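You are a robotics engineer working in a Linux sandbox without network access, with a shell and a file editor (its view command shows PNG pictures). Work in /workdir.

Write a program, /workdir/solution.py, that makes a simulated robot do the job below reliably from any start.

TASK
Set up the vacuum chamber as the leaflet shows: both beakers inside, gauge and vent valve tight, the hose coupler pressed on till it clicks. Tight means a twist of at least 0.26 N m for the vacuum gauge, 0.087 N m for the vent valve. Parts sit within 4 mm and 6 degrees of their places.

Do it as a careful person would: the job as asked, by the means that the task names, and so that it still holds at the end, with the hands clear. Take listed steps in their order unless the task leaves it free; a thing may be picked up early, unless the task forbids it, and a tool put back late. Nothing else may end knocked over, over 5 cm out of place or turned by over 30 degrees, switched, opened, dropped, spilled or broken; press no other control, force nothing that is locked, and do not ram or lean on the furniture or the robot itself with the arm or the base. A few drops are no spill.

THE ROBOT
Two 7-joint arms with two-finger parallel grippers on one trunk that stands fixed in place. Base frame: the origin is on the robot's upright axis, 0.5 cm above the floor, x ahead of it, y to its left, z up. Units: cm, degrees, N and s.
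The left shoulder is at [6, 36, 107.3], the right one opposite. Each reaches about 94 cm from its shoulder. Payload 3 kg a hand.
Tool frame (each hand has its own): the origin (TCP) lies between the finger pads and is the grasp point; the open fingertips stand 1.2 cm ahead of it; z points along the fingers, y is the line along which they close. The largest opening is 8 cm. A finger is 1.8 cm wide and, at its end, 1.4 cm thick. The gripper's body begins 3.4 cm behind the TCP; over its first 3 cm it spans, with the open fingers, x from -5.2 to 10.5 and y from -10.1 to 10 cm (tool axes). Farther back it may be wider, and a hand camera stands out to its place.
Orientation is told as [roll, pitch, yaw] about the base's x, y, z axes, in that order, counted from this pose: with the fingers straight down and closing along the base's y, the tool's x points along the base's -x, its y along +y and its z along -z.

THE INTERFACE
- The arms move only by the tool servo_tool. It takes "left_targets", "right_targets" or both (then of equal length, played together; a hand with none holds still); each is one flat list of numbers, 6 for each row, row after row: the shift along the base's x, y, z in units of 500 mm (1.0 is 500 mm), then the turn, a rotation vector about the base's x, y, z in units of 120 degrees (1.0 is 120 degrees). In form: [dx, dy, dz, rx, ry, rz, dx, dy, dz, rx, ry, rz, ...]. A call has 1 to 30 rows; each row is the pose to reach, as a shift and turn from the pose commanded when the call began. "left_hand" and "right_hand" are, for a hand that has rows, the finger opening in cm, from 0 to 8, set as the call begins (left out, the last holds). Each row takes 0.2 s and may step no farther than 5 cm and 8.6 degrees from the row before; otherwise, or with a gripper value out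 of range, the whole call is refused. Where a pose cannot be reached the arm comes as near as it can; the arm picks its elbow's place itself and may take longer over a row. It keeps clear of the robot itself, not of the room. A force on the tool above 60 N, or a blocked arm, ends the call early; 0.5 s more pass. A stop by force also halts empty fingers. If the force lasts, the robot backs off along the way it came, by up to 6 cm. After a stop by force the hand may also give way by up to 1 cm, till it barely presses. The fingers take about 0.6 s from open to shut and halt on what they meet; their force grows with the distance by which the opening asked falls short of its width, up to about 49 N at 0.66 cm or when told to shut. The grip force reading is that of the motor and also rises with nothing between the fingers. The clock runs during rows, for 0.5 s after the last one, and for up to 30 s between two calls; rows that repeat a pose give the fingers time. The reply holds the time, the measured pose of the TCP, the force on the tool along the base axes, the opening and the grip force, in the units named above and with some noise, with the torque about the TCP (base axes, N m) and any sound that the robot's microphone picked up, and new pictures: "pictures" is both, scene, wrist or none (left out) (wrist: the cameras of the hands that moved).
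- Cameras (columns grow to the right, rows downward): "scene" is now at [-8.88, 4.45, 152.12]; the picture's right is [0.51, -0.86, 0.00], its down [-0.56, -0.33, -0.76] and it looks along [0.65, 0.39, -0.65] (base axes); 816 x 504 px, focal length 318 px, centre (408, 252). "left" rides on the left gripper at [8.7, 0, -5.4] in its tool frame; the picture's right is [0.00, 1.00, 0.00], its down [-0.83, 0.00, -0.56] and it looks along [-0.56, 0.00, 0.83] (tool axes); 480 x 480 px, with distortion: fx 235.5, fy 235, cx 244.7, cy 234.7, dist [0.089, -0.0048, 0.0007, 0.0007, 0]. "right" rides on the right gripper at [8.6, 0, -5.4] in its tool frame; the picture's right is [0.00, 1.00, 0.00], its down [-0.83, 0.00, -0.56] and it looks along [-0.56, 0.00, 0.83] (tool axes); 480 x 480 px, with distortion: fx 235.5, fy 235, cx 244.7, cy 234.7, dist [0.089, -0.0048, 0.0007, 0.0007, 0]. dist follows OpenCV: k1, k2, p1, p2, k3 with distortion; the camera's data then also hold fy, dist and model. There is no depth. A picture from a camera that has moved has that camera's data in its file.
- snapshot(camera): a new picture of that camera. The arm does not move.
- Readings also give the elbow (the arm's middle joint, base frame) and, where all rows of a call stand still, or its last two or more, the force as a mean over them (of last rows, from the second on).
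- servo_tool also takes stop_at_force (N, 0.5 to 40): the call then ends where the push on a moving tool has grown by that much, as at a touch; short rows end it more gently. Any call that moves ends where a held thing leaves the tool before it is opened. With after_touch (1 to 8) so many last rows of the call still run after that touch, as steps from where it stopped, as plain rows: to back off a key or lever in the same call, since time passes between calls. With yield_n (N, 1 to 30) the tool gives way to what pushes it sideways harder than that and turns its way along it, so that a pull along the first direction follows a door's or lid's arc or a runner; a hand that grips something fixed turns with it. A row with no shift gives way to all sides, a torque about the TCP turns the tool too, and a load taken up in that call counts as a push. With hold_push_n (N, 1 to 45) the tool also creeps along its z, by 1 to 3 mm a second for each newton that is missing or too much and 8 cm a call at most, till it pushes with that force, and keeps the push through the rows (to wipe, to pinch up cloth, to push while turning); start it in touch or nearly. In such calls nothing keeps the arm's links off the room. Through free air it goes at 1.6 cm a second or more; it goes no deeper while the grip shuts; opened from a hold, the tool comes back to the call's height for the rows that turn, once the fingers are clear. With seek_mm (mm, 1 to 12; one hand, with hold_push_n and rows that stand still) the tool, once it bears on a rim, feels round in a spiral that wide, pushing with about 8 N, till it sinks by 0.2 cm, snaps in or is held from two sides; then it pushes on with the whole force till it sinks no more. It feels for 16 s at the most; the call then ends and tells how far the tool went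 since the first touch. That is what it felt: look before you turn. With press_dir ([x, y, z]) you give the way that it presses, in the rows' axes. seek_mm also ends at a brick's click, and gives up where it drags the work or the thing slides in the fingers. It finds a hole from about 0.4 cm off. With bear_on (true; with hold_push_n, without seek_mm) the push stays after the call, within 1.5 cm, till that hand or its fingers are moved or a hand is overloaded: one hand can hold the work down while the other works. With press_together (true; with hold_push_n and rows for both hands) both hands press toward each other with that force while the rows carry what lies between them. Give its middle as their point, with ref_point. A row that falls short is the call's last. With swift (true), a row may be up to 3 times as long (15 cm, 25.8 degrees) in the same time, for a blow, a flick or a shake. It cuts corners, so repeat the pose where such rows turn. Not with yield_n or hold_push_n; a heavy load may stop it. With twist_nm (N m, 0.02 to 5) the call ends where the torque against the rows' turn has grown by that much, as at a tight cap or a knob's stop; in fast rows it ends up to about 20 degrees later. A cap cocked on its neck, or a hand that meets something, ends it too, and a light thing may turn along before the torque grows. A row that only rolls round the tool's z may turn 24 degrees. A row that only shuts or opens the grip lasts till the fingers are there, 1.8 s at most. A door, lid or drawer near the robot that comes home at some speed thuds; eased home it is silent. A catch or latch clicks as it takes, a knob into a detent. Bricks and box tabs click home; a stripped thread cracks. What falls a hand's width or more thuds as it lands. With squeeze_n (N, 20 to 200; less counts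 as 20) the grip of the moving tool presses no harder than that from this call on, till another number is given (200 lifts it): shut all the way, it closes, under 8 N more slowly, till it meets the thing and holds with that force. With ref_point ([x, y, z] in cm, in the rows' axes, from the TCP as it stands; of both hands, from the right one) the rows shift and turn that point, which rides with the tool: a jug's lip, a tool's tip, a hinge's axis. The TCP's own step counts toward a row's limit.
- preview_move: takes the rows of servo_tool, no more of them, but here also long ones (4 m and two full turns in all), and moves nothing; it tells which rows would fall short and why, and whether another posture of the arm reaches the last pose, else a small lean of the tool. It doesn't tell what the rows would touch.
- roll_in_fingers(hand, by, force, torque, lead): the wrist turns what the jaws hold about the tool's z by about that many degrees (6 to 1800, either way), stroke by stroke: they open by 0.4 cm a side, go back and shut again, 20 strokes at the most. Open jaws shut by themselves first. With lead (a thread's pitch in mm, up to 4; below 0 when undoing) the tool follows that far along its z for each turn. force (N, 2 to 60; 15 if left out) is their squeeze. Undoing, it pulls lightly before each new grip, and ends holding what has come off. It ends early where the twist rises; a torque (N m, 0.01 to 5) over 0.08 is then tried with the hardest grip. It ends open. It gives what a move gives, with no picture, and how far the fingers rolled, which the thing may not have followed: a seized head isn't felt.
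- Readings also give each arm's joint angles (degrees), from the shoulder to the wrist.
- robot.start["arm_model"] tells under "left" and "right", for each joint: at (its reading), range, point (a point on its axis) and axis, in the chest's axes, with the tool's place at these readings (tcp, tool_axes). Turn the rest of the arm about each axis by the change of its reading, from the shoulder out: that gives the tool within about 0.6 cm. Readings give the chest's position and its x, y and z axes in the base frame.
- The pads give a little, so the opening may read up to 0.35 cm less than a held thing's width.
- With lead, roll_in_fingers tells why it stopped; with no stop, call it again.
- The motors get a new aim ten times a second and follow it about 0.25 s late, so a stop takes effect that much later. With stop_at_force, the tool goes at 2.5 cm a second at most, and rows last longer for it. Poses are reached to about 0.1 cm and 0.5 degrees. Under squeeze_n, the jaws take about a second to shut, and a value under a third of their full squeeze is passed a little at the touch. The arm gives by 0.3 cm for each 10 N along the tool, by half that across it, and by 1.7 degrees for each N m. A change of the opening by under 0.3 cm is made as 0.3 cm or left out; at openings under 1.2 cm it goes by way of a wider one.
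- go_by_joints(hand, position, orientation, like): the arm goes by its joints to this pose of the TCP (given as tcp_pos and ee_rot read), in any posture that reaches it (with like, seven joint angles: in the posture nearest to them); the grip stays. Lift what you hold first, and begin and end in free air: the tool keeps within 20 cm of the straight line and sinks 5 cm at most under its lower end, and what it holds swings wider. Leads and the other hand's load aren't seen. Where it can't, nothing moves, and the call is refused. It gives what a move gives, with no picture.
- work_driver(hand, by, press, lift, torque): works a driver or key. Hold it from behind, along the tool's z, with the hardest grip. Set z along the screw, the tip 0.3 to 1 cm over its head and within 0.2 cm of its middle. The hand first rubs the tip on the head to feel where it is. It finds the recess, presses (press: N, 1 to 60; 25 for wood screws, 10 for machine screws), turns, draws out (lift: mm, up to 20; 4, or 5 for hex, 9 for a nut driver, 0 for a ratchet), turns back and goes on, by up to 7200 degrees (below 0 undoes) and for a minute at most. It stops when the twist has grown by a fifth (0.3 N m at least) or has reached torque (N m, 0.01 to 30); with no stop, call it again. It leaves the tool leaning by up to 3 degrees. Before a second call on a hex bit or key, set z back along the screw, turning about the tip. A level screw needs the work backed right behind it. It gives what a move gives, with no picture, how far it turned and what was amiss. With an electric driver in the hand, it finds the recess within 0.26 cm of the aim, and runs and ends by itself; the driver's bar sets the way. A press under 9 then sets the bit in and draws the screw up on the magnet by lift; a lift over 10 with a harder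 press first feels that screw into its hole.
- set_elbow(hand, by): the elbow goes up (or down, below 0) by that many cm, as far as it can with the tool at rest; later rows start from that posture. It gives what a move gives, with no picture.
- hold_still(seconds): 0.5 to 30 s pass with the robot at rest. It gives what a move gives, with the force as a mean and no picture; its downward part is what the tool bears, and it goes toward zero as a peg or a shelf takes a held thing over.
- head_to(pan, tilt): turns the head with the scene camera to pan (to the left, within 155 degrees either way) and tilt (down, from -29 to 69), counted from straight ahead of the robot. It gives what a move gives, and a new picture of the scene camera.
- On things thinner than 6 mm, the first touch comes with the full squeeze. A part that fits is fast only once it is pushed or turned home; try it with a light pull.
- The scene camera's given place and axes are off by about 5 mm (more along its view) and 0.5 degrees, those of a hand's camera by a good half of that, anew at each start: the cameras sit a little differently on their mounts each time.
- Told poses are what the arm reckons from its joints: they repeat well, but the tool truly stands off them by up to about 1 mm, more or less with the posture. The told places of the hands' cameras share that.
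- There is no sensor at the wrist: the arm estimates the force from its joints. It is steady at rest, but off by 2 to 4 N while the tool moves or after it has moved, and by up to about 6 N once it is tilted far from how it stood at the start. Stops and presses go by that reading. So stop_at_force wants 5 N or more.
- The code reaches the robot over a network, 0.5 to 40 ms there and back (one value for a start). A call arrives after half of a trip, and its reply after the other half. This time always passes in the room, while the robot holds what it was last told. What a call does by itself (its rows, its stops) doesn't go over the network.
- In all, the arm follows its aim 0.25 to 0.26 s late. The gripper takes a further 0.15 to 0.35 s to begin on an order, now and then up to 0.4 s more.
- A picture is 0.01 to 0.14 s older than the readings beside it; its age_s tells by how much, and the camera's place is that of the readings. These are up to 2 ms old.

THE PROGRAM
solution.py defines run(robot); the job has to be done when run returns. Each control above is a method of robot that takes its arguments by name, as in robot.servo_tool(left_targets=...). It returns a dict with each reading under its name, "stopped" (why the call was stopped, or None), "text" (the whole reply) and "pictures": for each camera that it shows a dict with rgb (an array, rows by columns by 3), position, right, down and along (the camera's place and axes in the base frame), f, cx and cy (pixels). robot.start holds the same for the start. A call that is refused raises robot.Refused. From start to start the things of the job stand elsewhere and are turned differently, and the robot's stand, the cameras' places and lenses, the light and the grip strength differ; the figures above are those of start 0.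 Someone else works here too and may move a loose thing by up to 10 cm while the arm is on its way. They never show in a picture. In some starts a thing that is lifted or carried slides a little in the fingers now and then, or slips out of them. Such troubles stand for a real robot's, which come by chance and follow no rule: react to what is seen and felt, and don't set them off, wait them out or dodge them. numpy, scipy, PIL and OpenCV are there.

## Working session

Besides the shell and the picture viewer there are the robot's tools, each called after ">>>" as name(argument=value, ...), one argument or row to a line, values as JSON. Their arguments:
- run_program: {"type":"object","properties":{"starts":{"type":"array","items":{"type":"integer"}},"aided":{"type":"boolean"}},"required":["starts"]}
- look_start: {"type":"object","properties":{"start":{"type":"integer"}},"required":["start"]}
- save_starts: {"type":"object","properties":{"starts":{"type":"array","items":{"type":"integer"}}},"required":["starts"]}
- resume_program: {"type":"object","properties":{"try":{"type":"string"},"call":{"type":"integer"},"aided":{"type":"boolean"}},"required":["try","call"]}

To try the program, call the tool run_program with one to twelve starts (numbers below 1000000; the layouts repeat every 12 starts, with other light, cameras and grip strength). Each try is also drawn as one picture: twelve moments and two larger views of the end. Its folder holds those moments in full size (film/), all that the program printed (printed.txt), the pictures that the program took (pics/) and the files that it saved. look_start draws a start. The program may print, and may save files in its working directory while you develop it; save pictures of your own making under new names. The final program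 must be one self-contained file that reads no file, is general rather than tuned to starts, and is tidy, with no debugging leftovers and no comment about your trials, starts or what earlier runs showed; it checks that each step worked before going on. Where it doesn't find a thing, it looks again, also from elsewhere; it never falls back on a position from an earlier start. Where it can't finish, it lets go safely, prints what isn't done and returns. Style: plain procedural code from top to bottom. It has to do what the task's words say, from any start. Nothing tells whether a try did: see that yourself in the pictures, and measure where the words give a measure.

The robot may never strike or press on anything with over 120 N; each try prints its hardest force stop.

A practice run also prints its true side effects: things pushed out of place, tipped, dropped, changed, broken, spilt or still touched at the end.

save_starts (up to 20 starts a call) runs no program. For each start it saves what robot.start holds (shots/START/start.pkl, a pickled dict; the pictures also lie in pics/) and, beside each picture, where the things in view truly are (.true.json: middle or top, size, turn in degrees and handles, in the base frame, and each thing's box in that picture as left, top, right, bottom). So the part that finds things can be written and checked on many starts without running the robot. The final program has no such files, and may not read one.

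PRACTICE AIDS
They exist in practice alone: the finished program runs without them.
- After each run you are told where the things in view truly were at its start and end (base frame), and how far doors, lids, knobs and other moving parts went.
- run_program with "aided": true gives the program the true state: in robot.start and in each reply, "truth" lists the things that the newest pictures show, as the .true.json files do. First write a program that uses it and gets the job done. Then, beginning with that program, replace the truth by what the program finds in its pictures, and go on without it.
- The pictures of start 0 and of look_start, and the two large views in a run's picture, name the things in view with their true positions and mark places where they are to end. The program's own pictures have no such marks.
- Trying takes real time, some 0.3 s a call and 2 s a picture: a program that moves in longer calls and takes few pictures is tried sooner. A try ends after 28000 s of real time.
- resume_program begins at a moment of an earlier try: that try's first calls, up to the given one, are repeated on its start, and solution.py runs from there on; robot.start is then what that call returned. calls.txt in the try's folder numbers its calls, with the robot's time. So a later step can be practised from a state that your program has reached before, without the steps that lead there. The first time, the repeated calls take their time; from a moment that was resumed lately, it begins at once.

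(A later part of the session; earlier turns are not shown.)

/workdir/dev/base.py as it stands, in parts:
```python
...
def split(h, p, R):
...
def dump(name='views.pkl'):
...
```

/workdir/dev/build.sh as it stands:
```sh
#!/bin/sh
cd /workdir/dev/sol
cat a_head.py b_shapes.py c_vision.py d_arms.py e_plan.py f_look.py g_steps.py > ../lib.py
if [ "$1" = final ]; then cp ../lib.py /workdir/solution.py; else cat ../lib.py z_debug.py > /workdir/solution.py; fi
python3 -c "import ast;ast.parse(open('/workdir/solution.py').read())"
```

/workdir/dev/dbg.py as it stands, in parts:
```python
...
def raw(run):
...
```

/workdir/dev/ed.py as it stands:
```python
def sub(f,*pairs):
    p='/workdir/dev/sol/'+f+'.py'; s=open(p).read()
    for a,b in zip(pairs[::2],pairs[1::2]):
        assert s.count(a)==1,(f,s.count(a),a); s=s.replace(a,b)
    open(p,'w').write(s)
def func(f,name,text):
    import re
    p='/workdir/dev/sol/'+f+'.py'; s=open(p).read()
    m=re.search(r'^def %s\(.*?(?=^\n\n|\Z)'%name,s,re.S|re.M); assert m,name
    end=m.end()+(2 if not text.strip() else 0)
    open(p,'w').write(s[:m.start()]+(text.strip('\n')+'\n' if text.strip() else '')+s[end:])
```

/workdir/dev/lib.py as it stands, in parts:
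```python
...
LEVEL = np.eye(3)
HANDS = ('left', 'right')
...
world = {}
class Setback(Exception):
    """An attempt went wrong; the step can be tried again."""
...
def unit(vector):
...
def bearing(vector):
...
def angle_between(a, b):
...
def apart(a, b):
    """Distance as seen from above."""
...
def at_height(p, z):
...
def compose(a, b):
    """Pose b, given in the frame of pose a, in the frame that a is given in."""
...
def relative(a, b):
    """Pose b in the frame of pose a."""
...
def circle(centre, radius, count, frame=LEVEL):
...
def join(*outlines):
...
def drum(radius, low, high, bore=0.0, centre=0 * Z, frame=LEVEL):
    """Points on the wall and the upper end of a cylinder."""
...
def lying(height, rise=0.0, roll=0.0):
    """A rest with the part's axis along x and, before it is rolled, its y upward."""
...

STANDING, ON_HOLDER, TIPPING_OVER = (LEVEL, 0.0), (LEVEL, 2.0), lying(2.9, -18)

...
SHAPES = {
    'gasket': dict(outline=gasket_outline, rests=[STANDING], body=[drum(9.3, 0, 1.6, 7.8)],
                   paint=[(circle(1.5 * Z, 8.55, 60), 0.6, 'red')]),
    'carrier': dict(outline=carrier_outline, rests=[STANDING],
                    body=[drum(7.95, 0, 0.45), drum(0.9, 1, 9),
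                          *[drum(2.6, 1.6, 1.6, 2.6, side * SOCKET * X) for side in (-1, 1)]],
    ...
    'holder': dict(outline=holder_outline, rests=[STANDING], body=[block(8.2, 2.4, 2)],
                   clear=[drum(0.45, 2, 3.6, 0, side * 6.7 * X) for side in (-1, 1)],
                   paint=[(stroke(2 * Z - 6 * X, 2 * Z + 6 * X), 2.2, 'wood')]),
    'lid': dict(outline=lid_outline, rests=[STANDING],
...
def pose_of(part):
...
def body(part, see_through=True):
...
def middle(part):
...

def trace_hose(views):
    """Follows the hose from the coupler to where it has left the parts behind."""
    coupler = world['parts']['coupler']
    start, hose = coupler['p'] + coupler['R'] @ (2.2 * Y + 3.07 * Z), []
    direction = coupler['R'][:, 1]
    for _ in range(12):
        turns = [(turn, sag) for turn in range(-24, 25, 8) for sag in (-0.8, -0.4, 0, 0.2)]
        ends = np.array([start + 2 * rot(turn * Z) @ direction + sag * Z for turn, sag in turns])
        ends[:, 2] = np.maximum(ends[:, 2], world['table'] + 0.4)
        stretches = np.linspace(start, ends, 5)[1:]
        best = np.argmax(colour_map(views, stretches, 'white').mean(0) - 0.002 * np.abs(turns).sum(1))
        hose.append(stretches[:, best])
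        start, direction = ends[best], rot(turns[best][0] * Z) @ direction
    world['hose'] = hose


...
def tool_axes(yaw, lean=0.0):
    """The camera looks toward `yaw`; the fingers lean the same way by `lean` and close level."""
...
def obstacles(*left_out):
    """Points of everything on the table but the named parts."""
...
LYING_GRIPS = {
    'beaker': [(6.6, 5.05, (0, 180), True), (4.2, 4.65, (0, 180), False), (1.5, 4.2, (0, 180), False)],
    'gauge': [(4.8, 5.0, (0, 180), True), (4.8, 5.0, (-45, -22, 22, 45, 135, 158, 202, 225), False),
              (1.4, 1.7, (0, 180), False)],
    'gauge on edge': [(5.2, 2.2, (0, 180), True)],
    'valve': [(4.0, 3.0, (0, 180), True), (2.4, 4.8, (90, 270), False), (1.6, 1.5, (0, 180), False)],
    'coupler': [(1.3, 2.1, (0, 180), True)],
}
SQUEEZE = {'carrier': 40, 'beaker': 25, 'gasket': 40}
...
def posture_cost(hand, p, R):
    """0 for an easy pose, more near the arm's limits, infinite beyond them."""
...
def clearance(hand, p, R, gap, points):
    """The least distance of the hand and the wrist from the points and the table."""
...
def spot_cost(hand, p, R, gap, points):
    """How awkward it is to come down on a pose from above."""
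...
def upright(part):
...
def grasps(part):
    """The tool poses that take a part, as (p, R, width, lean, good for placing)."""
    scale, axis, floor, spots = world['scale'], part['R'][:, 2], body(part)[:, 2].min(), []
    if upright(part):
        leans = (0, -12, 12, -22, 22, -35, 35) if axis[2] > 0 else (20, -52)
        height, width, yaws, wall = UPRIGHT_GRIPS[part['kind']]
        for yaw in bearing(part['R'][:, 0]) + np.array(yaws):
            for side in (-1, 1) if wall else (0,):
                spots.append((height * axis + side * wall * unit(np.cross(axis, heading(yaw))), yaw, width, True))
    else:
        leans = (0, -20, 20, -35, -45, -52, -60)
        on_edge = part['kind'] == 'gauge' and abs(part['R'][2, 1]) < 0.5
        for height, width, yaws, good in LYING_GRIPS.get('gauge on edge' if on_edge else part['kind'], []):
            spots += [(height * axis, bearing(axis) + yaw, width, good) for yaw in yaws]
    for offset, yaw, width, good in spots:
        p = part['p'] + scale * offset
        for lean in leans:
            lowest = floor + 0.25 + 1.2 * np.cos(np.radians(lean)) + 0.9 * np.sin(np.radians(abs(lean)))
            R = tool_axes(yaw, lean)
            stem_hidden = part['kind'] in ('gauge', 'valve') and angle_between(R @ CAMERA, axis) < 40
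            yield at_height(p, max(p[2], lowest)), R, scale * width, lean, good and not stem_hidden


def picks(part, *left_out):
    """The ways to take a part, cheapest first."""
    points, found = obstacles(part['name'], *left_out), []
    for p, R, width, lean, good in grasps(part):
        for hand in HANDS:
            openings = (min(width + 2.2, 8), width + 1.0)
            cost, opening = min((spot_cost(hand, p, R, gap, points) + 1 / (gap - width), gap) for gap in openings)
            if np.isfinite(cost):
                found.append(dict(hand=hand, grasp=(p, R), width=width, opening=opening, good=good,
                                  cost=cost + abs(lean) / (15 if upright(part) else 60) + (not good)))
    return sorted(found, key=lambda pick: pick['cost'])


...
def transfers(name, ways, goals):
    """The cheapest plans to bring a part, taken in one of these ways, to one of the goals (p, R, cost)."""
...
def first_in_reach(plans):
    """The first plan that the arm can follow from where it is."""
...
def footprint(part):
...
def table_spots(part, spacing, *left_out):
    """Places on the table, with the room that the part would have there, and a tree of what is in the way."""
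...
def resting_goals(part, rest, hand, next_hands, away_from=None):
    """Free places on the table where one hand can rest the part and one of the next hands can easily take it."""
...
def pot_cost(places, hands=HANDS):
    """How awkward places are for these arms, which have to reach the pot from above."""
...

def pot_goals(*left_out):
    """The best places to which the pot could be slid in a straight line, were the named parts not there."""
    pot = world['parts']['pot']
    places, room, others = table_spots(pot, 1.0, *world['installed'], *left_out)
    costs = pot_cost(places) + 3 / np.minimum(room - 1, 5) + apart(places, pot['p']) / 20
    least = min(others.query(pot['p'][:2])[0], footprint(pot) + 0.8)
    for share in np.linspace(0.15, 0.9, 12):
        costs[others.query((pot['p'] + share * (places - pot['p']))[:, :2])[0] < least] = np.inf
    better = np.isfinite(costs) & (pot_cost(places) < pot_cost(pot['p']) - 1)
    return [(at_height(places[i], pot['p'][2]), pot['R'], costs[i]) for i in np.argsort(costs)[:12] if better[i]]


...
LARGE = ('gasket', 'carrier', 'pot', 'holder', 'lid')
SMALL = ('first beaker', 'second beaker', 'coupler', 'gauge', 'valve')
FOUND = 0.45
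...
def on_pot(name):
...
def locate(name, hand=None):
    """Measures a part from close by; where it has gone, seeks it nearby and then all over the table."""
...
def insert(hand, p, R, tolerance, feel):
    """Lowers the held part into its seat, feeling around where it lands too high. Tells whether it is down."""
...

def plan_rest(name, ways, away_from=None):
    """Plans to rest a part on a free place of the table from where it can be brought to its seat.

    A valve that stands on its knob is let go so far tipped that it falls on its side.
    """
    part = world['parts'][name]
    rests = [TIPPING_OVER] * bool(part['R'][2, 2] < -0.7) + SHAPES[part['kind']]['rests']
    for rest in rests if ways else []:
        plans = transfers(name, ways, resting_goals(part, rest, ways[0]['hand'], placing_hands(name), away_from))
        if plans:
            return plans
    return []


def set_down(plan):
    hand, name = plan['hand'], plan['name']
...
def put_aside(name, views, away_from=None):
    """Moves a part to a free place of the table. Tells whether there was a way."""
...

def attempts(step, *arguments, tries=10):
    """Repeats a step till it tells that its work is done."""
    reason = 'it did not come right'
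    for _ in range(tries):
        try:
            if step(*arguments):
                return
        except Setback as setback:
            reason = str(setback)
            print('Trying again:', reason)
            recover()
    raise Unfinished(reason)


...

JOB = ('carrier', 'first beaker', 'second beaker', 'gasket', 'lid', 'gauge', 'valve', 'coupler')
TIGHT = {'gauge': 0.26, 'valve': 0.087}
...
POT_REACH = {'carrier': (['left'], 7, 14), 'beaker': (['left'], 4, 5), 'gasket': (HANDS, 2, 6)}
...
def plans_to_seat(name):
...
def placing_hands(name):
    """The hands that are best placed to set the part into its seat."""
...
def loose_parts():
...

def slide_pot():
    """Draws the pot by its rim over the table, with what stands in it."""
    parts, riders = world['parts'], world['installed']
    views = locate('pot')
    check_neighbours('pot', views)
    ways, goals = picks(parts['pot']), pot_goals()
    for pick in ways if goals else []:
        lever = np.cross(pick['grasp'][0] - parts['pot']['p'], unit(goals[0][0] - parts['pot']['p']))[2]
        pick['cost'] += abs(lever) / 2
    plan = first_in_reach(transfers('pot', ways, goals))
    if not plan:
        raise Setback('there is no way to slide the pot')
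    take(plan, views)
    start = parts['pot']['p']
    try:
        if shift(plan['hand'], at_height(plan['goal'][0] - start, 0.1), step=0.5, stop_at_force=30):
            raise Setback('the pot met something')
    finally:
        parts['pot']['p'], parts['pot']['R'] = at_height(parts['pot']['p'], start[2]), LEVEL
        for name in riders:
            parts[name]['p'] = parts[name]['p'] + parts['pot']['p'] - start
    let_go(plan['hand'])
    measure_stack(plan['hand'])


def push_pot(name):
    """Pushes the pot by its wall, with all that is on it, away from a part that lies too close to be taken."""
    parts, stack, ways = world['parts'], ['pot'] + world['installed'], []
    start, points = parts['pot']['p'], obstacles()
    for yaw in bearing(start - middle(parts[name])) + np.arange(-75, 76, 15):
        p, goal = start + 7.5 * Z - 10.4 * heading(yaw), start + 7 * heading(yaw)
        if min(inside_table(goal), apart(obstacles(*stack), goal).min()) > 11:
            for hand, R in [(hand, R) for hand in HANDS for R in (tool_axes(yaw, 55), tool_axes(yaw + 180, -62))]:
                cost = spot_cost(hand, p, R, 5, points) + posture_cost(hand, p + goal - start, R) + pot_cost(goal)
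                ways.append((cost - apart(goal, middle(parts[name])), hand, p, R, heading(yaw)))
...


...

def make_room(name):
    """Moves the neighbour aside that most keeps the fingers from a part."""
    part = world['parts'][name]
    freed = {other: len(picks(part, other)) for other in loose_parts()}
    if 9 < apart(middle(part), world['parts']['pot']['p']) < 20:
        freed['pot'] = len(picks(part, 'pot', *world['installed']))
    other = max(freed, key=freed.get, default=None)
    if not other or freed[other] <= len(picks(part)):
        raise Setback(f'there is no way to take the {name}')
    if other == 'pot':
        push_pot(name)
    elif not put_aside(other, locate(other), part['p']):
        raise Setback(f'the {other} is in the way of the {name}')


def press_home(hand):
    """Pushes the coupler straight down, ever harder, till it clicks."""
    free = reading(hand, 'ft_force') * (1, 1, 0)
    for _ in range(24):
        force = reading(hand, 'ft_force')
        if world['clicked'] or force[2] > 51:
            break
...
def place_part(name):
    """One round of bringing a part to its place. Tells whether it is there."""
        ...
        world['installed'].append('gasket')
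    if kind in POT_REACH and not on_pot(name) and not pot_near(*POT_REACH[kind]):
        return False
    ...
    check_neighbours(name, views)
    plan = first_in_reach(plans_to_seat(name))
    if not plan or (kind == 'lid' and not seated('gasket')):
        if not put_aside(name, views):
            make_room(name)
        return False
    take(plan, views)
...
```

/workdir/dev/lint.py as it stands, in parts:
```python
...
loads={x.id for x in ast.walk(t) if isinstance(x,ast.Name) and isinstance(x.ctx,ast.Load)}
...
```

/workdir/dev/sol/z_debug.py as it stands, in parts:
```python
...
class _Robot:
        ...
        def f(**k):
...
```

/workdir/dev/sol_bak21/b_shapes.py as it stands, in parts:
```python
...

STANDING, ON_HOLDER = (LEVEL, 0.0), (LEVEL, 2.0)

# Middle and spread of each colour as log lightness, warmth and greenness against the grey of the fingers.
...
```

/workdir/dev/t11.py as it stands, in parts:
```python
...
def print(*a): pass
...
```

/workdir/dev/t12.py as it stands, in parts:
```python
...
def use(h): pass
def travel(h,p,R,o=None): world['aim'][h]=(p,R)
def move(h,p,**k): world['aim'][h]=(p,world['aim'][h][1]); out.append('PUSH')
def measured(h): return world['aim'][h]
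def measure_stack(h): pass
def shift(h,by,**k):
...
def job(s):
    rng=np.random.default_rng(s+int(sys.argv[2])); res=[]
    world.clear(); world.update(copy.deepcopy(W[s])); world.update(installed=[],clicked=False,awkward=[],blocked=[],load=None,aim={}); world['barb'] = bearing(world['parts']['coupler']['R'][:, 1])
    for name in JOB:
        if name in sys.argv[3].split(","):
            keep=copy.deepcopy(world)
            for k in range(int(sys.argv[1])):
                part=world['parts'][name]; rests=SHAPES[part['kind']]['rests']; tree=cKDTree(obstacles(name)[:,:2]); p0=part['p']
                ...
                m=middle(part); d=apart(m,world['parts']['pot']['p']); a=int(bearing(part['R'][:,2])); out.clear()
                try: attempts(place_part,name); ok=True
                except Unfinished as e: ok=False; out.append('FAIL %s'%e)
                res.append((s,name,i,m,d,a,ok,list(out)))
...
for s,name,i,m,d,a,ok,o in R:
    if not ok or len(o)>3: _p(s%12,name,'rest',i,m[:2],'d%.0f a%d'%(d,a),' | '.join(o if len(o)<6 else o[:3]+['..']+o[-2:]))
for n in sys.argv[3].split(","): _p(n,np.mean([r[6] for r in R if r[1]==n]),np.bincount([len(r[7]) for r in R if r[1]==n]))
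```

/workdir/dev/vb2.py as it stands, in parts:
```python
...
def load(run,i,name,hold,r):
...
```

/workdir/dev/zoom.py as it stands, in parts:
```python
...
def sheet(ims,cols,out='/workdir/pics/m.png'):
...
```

View /workdir/pics/m.png

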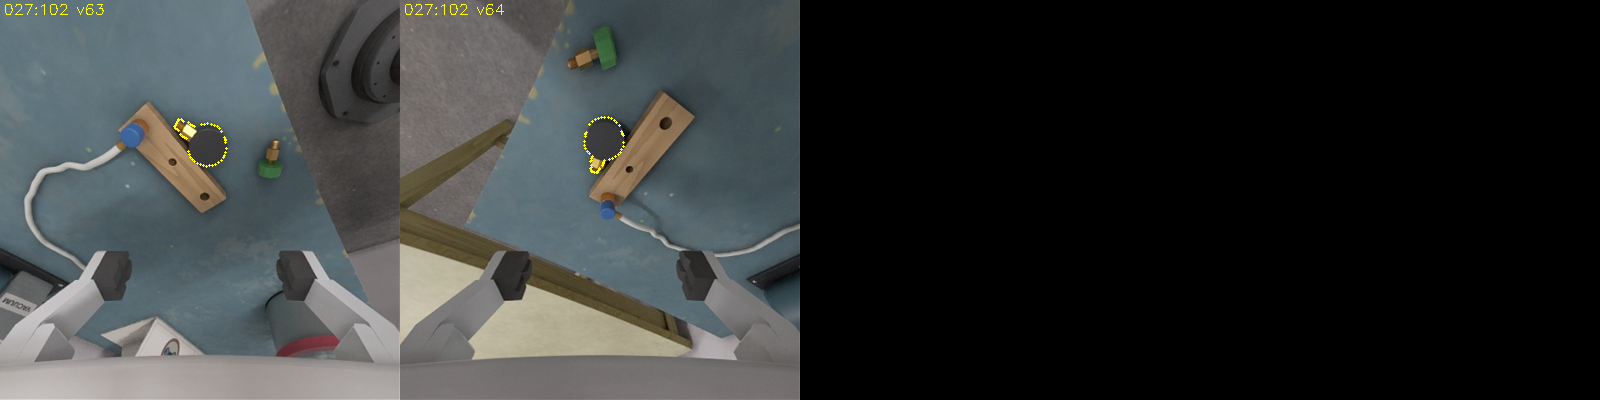

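```bash
cd /workdir/dev; python3 - <<'EOF'
from ed import *
sub('b_shapes',"""                   clear=[drum(0.45, 2, 3.6, 0, side * 6.7 * X) for side in (-1, 1)],
""","")
sub('g_steps',"""        world['barb'] = bearing(world['parts']['coupler']['R'][:, 1])
        for name""","""        for name""")
sub('f_look',"""            trace_hose(views)
""","""            trace_hose(views)
            peg_top = parts['coupler']['p'] + 1.6 * Z
            world.update(barb=bearing(parts['coupler']['R'][:, 1]), blocked=[peg_top])
""")
sub('e_plan',"""    'gauge': [(4.8, 5.0, (0, 180), True), (4.8, 5.0, (-45, -22, 22, 45, 135, 158, 202, 225), False),
              (1.4, 1.7, (0, 180), False)],
    'gauge on edge': [(5.2, 2.2, (0, 180), True)],
    'valve': [(4.0, 3.0, (0, 180), True), (2.4, 4.8, (90, 270), False), (1.6, 1.5, (0, 180), False)],
    'coupler': [(1.3, 2.1, (0, 180), True)],
""","""    'gauge': [(4.8, 5.0, [0], True), (4.8, 5.0, [-54, -36, -18, 18, 36, 54], False), (1.4, 1.7, [0], False),
              (3.65, 7.3, [90], False)],
    'gauge on edge': [(5.2, 2.2, [0], True)],
    'valve': [(4.0, 3.0, [0], True), (2.4, 4.8, [90], False), (1.6, 1.5, [0], False)],
    'coupler': [(1.3, 2.1, [0], True)],
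""","[(6.6, 5.05, (0, 180), True), (4.2, 4.65, (0, 180), False), (1.5, 4.2, (0, 180), False)]","[(6.6, 5.05, [0], True), (4.2, 4.65, [0], False), (1.5, 4.2, [0], False)]",
"bearing(axis) + yaw, width, good) for yaw in yaws]","bearing(axis) + yaw + flip, width, good) for yaw in yaws for flip in (0, 180)]",
"""            openings = (min(width + 2.2, 8), width + 1.0)
            cost, opening = min((spot_cost(hand, p, R, gap, points) + 1 / (gap - width), gap) for gap in openings)
            if np.isfinite(cost):""","""            openings = np.minimum([width + 2.2, width + 1.0], 8)
            cost, opening = min((spot_cost(hand, p, R, gap, points) + 1 / (gap - width), gap) for gap in openings)
            if np.isfinite(cost) and opening > width + 0.4:""")
func('e_plan','pot_goals','''
def pot_goals(*left_out, freeing=None):
    """The best places to which the pot could be slid in a straight line, were the named parts not there.

    They are easier to reach than where it stands or, with `freeing`, let the fingers get at that part.
    """
    parts, pot, stack = world['parts'], world['parts']['pot'], ['pot'] + world['installed']
    places, room, others = table_spots(pot, 2.0 if freeing else 1.0, *stack, *left_out)
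    costs = pot_cost(places) + 3 / np.minimum(room - 1, 5) + apart(places, pot['p']) / (5 if freeing else 20)
    least = min(others.query(pot['p'][:2])[0], footprint(pot) + 0.8)
    for share in np.linspace(0.15, 0.9, 12):
        costs[others.query((pot['p'] + share * (places - pot['p']))[:, :2])[0] < least] = np.inf
    costs[apart(places, pot['p']) > 22 if freeing else pot_cost(places) > pot_cost(pot['p']) - 1] = np.inf
    if freeing:
        ways = [(way['hand'], *way['grasp'], way['opening']) for way in picks(parts[freeing], *stack, *left_out)]
        points = np.concatenate([body(parts[name]) for name in stack])[::3] - at_height(pot['p'], world['table'])
        for i in np.flatnonzero(np.isfinite(costs)):
            free = sum(clearance(*way, points + places[i]) > 1 for way in ways[::len(ways) // 12 + 1])
            costs[i] += 6 / free if free else np.inf
    return [(at_height(places[i], pot['p'][2]), pot['R'], costs[i]) for i in np.argsort(costs)[:12]
            if np.isfinite(costs[i])]
''')
sub('g_steps','def slide_pot():','def slide_pot(freeing=None):',"picks(parts['pot']), pot_goals()","picks(parts['pot']), pot_goals(freeing=freeing)",
"if kind in POT_REACH and not on_pot(name) and not","if kind in POT_REACH and upright(parts[name]) and not on_pot(name) and not")
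func('g_steps','push_pot','''
def push_pot(freeing):
    """Pushes the pot by its wall, with all that is on it, away from a part that lies too close to be taken."""
    parts, ways = world['parts'], []
    start, points = parts['pot']['p'], obstacles()
    for goal, _, cost in pot_goals(freeing=freeing):
        yaw, p = bearing(goal - start), start + 7.5 * Z - 10.4 * unit(goal - start)
        for hand, R in [(hand, R) for hand in HANDS for R in (tool_axes(yaw, 55), tool_axes(yaw + 180, -62))]:
            effort = spot_cost(hand, p, R, 5, points) + posture_cost(hand, p + goal - start, R)
            ways.append((cost + effort, hand, p, R, goal - start))
    if not any(np.isfinite(way[0]) for way in ways):
        raise Setback(f'the {freeing} lies too close to the pot')
    _, hand, p, R, by = min(ways, key=lambda way: way[0])
    ahead = unit(by)
    use(hand)
    travel(hand, p - 3 * ahead, R, 5)
    move(hand, p + by + 0.7 * ahead, step=0.5, stop_at_force=30)
    for name in ['pot'] + world['installed']:
        parts[name]['p'] = parts[name]['p'] + max((measured(hand)[0] - p) @ ahead - 0.7, 0) * ahead
    shift(hand, -4 * ahead, step=1.0)
    measure_stack(hand)
''')
func('g_steps','make_room','''
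def make_room(name):
    """Moves aside what keeps the fingers from a part: a loose neighbour, the pot, or what is in the pot's way."""
    parts, part = world['parts'], world['parts'][name]
    gaps = {other: apart(body(parts[other]), middle(part)).min() for other in loose_parts() if other != name}
    neighbours, ways = sorted(gaps, key=gaps.get), len(picks(part))

    def moved(others):
        return any(put_aside(other, locate(other), middle(part)) for other in others)

    if moved(other for other in neighbours if len(picks(part, other)) > ways):
        return
    if not on_pot(name) and apart(middle(part), parts['pot']['p']) < 24:
        if pot_goals(freeing=name):
            (push_pot if 'gasket' in world['installed'] else slide_pot)(name)
            return
        if moved(other for other in neighbours if pot_goals(other, freeing=name)):
            return
    if not moved(other for other in neighbours if gaps[other] < 14):
        raise Setback(f'there is no way to take the {name}')
''')
EOF
./build.sh; python3 lint.py
python3 - <<'EOF'
import re
s=open('/workdir/dev/t12.py').read()
s=s.replace("            keep=copy.deepcopy(world)\n","            kd=world['parts'][name]['kind']\n            if kd in POT_REACH: attempts(pot_near,*POT_REACH[kd])\n            keep=copy.deepcopy(world)\n")
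s=s.replace("try: attempts(place_part,name); ok=True","snap=pickle.dumps(world); t0=time.time()\n                try: attempts(place_part,name); ok=True")
s=s.replace("out.append('FAIL %s'%e)","out.append('FAIL %s'%e); open('fails/%d_%s_%d.pkl'%(s%12,name[:5],k),'wb').write(snap)\n                if out: out[-1]+=' k%d %ds'%(k,time.time()-t0)")
s=s.replace("if not ok or len(o)>3","if not ok or len(o)>4")
open('/workdir/dev/t12.py','w').write(s)
EOF
mkdir -p fails; python3 t14.py 027:102 65 gauge; time OMP_NUM_THREADS=1 timeout 560 python3 t12.py 2 100 "first beaker,gauge,valve" | cut -c1-220
```

```text
unused top: ['run']
[ 63.41 -40.26  75.1 ] 108.78359183887125
right [ 61.86 -35.72  75.45] w5.0 yaw 162 0 pc 1.1 0.4 holder 0.43 all 0.43
right [ 61.86 -35.72  75.69] w5.0 yaw 162 -20 pc 1.9 1.0 holder 0.10 all 0.10
right [ 61.86 -35.72  75.45] w5.0 yaw -17 0 pc 0.8 0.0 holder 0.43 all 0.43
right [ 61.86 -35.72  75.69] w5.0 yaw -17 20 pc 1.5 0.7 holder 0.10 all 0.10
1 valve rest 2 [73. -0.] d14 a-14 ASIDE valve r 5.2 | ASIDE valve r 6.3 | ASIDE valve r 7.3 | .. | ASIDE valve r 14.8 | FAIL it did not come right k1 15s
3 valve rest 0 [ 84. -41.] d57 a151 FAIL there is no way to take the valve k0 3s
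5 first beaker rest 1 [78. 11.] d13 a-74 ASIDE lid r 7.7 | ASIDE lid r 15.5 | ASIDE lid r 15.4 | .. | ASIDE lid r 15.4 | FAIL it did not come right k0 11s
6 first beaker rest 1 [75. 20.] d13 a164 ASIDE lid r 4.3 | SLIDE | ASIDE first l 4.0 | ASIDE first l 3.6 | first l 2.4 k0 14s
9 first beaker rest 1 [60. 10.] d16 a-93 SLIDE | ASIDE first l 9.4 | ASIDE first r 6.8 | SLIDE | first l 2.9 k0 13s
9 first beaker rest 0 [89.  1.] d14 a0 FAIL there is no way to take the first beaker k1 37s
11 first beaker rest 1 [75. 27.] d13 a-159 ASIDE lid r 6.3 | SLIDE | ASIDE first l 5.1 | ASIDE first l 3.0 | first l 2.4 k0 14s
first beaker 0.9166666666666666 [0 9 2 9 0 3 0 0 0 0 0 1]
gauge 1.0 [ 0 13 11]
valve 0.9166666666666666 [ 0  4 17  2  0  0  0  0  0  0  0  1]
real	5m1.311s
user	9m23.445s
sys	0m0.146s
```

```bash
cd /workdir/dev; cat > t15.py <<'EOF'
exec(open('t11.py').read().split("def job")[0])
from zoom import sheet
def top(txt):
    im=np.full((220,450,3),255,np.uint8); f=lambda p:(int(255-3*p[1]),int(330-3*p[0]))
    cv2.polylines(im,[np.array([f(p) for p in world['edge']])],True,(0,150,0))
    for i,(n,q) in enumerate(world['parts'].items()):
        for p in body(q): cv2.circle(im,f(p),0,(255,0,0) if n==name else (0,0,255) if n=='gasket' else (150,150,150) if n=='lid' else (0,0,0),1)
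    for p in np.vstack(world['hose']): cv2.circle(im,f(p),0,(0,150,200),1)
    cv2.putText(im,txt,(3,14),0,.45,(0,0,0)); return im
ims=[]
for fn in sys.argv[1:]:
    world.clear(); world.update(pickle.load(open('fails/%s.pkl'%fn,'rb'))); name=[n for n in JOB if n[:5]==fn.split('_')[1]][0]
    ims.append(top(fn))
    for it in range(2):
        out.clear()
        try: place_part(name)
        except Setback as e: out.append(str(e))
        ims.append(top(' | '.join(out)))
sheet(ims,3)
EOF
python3 t15.py 1_valve_1 3_valve_0 5_first_0 9_first_1
```

```text
(no output)
```

View /workdir/pics/m.png

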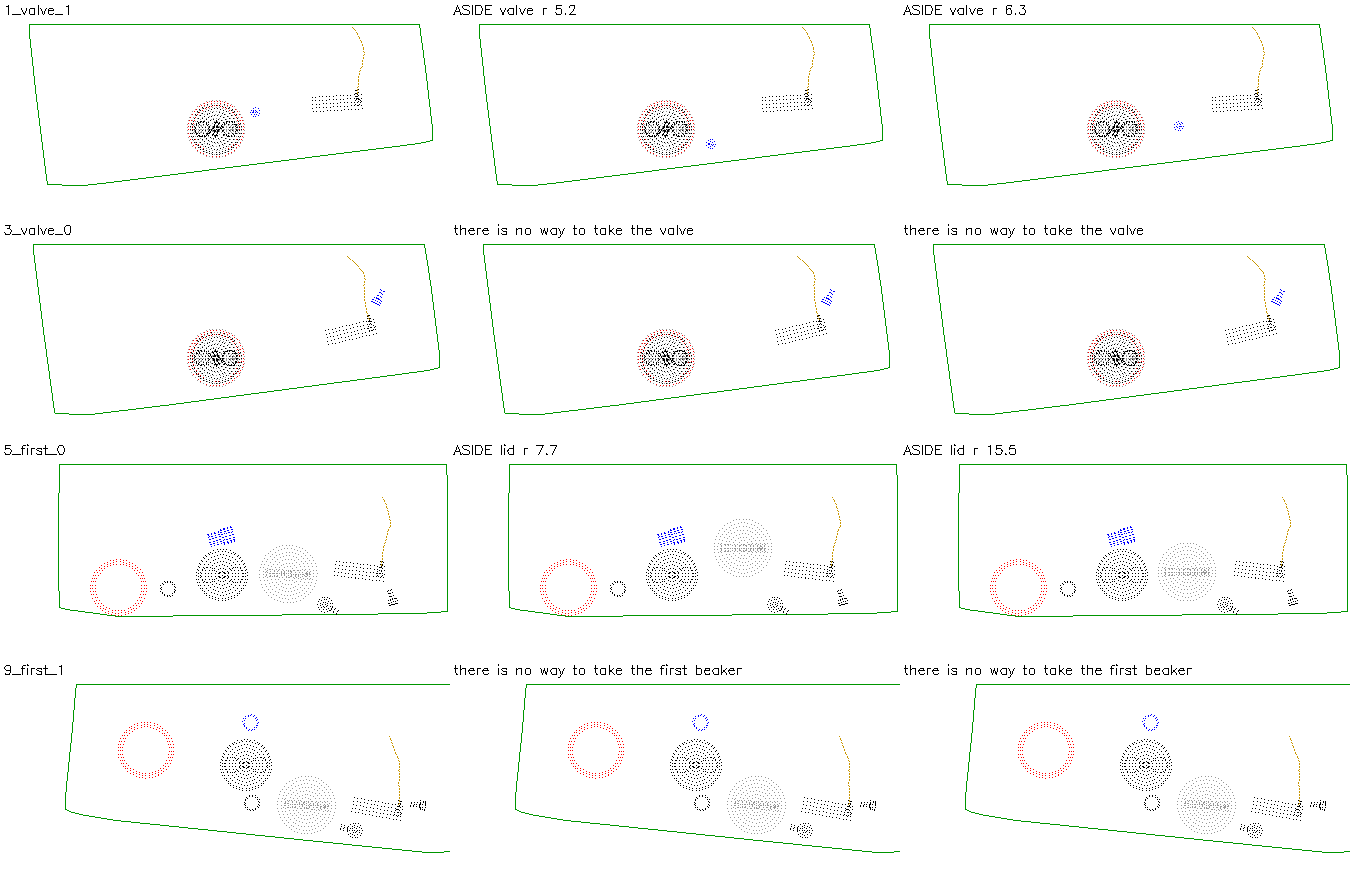

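```bash
cd /workdir/dev; cat > t16.py <<'EOF'
exec(open('t11.py').read().split("def job")[0])
np.set_printoptions(precision=2)
world.clear(); world.update(pickle.load(open('fails/1_valve_1.pkl','rb'))); name='valve'
place_part(name); place_part(name)
part=world['parts'][name]; P=picks(part); print(len(P),[(p['hand'][0],int(angle_between(p['grasp'][1][:,2],-Z))) for p in P if angle_between(p['grasp'][1][:,2],-Z)>40])
G=resting_goals(part,TIPPING_OVER,P[0]['hand'],placing_hands(name)); print(len(G))
for p in P:
    if angle_between(p['grasp'][1][:,2],-Z)>40:
        for g in G[:1]:
            r=compose(g[:2],relative(pose_of(part),p['grasp'])); print(r[0][2]-world['table'],r[1][:,2],r[1][:,1],clearance(p['hand'],*r,4,obstacles(name)))
EOF
python3 t16.py
```

```text
33 [('l', 51), ('l', 51), ('r', 51), ('l', 51), ('r', 51), ('l', 51), ('r', 51), ('r', 51), ('l', 51)]
7
1.9387868413084846 [-0.72 -0.41  0.56] [-0.5   0.87  0.  ] -15.792838219275666
1.9387868413084846 [-0.81 -0.23  0.53] [-0.41  0.88 -0.25] -16.356199452872445
1.9387868413084846 [-0.11 -0.98 -0.19] [-0.27 -0.15  0.95] -7.845666249310369
1.9387868413084846 [-0.61 -0.59  0.53] [-0.55  0.8   0.25] -16.356199452872445
1.9387868413084846 [-0.18 -0.98  0.  ] [-0.39  0.07  0.92] -8.653809899936533
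1.9387868413084846 [-0.89 -0.06  0.46] [-0.3   0.83 -0.48] -15.447915006976828
1.9387868413084846 [-0.07 -0.92 -0.38] [-0.13 -0.37  0.92] -6.400984043013153
1.9387868413084846 [-0.93  0.1   0.34] [-0.16  0.72 -0.67] -13.12988296556555
1.9387868413084846 [-0.93  0.1   0.34] [-0.16  0.72 -0.67] -13.12988296556555
```

```bash
cd /workdir/dev; python3 - <<'EOF'
from ed import *
sub('b_shapes',"STANDING, ON_HOLDER, TIPPING_OVER = (LEVEL, 0.0), (LEVEL, 2.0), lying(2.9, -18)","STANDING, ON_HOLDER = (LEVEL, 0.0), (LEVEL, 2.0)\nTIPPING_OVER = [lying(2.9, -18, roll) for roll in range(0, 360, 30)]")
func('g_steps','plan_rest','''
def plan_rest(name, ways, away_from=None):
    """Plans to rest a part on a free place of the table from where it can be brought to its seat.

    A valve that stands on its knob is let go so far tipped that it falls on its side.
    """
    part, next_hands, plans = world['parts'][name], placing_hands(name), []
    for rest in TIPPING_OVER * bool(part['R'][2, 2] < -0.7) + SHAPES[part['kind']]['rests']:
        for hand in sorted({way['hand'] for way in ways}):
            goals = resting_goals(part, rest, hand, next_hands, away_from)
            plans += transfers(name, [way for way in ways if way['hand'] == hand], goals)
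        if plans:
            break
    return sorted(plans, key=lambda plan: plan['total'])
''')
func('g_steps','make_room','''
def make_room(name):
    """Moves aside what keeps the fingers from a part: a loose neighbour, the pot, or what is in the pot's way."""
    parts, part = world['parts'], world['parts'][name]
    gaps = {other: apart(body(parts[other]), middle(part)).min() for other in loose_parts() if other != name}
    neighbours, ways = sorted(gaps, key=lambda other: gaps[other] + 2 * footprint(parts[other])), len(picks(part))
    for other in neighbours:
        if len(picks(part, other)) > ways and put_aside(other, locate(other), middle(part)):
            return
    if not on_pot(name) and apart(middle(part), parts['pot']['p']) < 24:
        if pot_goals(freeing=name):
            (push_pot if 'gasket' in world['installed'] else slide_pot)(name)
            return
        for other in neighbours:
            goals = pot_goals(other, freeing=name)
            if goals and put_aside(other, locate(other), goals[0][0]):
                return
    if len(world['hose']) > 1:
        del world['hose'][1:]  # Away from the coupler, the hose is limp and may be brushed aside.
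    elif not any(put_aside(other, locate(other), middle(part)) for other in neighbours if gaps[other] < 14):
        raise Setback(f'there is no way to take the {name}')
''')
sub('g_steps',"""        if not put_aside(name, views):
            make_room(name)
""","""        if name == 'first beaker' and not on_pot(name) and plans_to_seat('second beaker'):
            parts.update({a: dict(parts[b], name=a) for a, b in (JOB[1:3], JOB[2:0:-1])})
        elif not put_aside(name, views):
            make_room(name)
""")
sub('g_steps',"""parts.update({a: dict(parts[b], name=a) for a, b in (JOB[1:3], JOB[2:0:-1])})""","""parts.update({one: dict(parts[other], name=one) for one, other in (BEAKERS, BEAKERS[::-1])})""",
"JOB = ('carrier', 'first beaker', 'second beaker',","JOB = ('carrier', *BEAKERS,",
"if name == 'first beaker' and not on_pot(name) and plans_to_seat('second beaker'):","if name == BEAKERS[0] and not (plans or on_pot(name)) and plans_to_seat(BEAKERS[1]):",
"    plan = first_in_reach(plans_to_seat(name))\n","    plans = plans_to_seat(name)\n    plan = first_in_reach(plans)\n","tries=10","tries=14")
sub('f_look',"SMALL = ('first beaker', 'second beaker', 'coupler', 'gauge', 'valve')","BEAKERS = ('first beaker', 'second beaker')\nSMALL = (*BEAKERS, 'coupler', 'gauge', 'valve')")
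EOF
./build.sh; python3 lint.py; sed -i 's/range(2)/range(5)/; s/^        ims.append(top(. | ..join(out)))/        print(fn,out)/; s/^sheet.*//' t15.py; python3 - <<'EOF'
import sys; sys.path.insert(0,'/workdir/dev')
from dbg import *
r=raw('027:77')[-1]; w=pickle.loads(r['world']); pickle.dump(w,open('/workdir/dev/fails/77_first_0.pkl','wb'))
EOF
time python3 t15.py 1_valve_1 3_valve_0 5_first_0 9_first_1 77_first_0 | grep -v '\[\]'; ./lg 027 77 | grep -n "first beaker slipped" ; ./lg 027 77 | sed -n '/first beaker slipped/,$p' | head -12 | cut -c1-200
```

```text
unused top: ['run']
1_valve_1 ['ASIDE valve l 10.4']
1_valve_1 ['valve l 2.0']
85: 133 355 place_part RAISED the first beaker slipped out of the fingers
 133 355 place_part RAISED the first beaker slipped out of the fingers
 133 355 recover None
 135 358 place_part first beaker
 135 358 pot_near ['left']
 135 358 pot_near -> True
 139 368 refit -> False v[42, 43] first beaker c[81.35 18.02 78.07] y2 t0.2 m94 | err [7.65 -1.38 1.67] y-129.0 t87
 139 368 search -> True first beaker c[73.8 19.45 76.53] y-128 t87.7 m89 | err [0.1 0.05 0.13] y-129.0 t87
 143 378 refit -> True v[44, 45] first beaker c[73.75 19.48 76.53] y-129 t87.7 m92 | err [0.05 0.08 0.13] y-129.0 t87
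 143 378 seated -> False [array([11.74, 0.99, 1.32]), array([11.23, 10.17, 1.37])]
 143 378 first_in_reach -> None of 0
 143 378 put_aside first beaker
 143 378 first_in_reach -> None of 0Traceback (most recent call last):
  File "/workdir/dev/t15.py", line 16, in <module>
    try: place_part(name)
         ~~~~~~~~~~^^^^^^
  File "<string>", line 1592, in place_part
  File "<string>", line 1555, in make_room
ValueError: cannot delete array elements

real	0m5.666s
user	0m5.833s
sys	0m0.036s
```

```bash
cd /workdir/dev; python3 - <<'EOF'
from ed import *
sub('g_steps',"del world['hose'][1:]  # Away","world['hose'] = world['hose'][:1]  # Away")
EOF
./build.sh; python3 lint.py; time python3 t15.py 3_valve_0 5_first_0 9_first_1 77_first_0 | grep -v '\[\]'; grep " 357\.\| 358\." ../runs/027_start77/calls.txt
```

```text
unused top: ['run']
3_valve_0 ['ASIDE valve r 9.4']
3_valve_0 ['valve l 2.0']
5_first_0 ['first l 2.7']
9_first_1 ['first l 3.3']
77_first_0 ['first l 2.7']
141 358.2 s servo_tool
real	0m31.454s
user	0m31.632s
sys	0m0.024s
```

```bash
cd /workdir/dev; ./build.sh; python3 lint.py; python3 smoke.py | tail -1; python3 - <<'EOF'
s=open('/workdir/dev/t12.py').read()
s=s.replace("try: attempts(place_part,name); ok=True","try:\n                    attempts(place_part,name); ok=True\n                    if name=='first beaker': world['installed'].append(name); attempts(place_part,'second beaker')")
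s=s.replace("len(o)>4","len(o)>5")
open('/workdir/dev/t12.py','w').write(s)
EOF
(OMP_NUM_THREADS=1 nice python3 t12.py 5 200 "first beaker,second beaker,gauge,valve" > t12.out 2>&1 &)
```

```text
unused top: ['run']
ok ['gasket', 'carrier', 'pot', 'holder', 'lid', 'first beaker', 'second beaker', 'coupler', 'gauge', 'valve'] []
```

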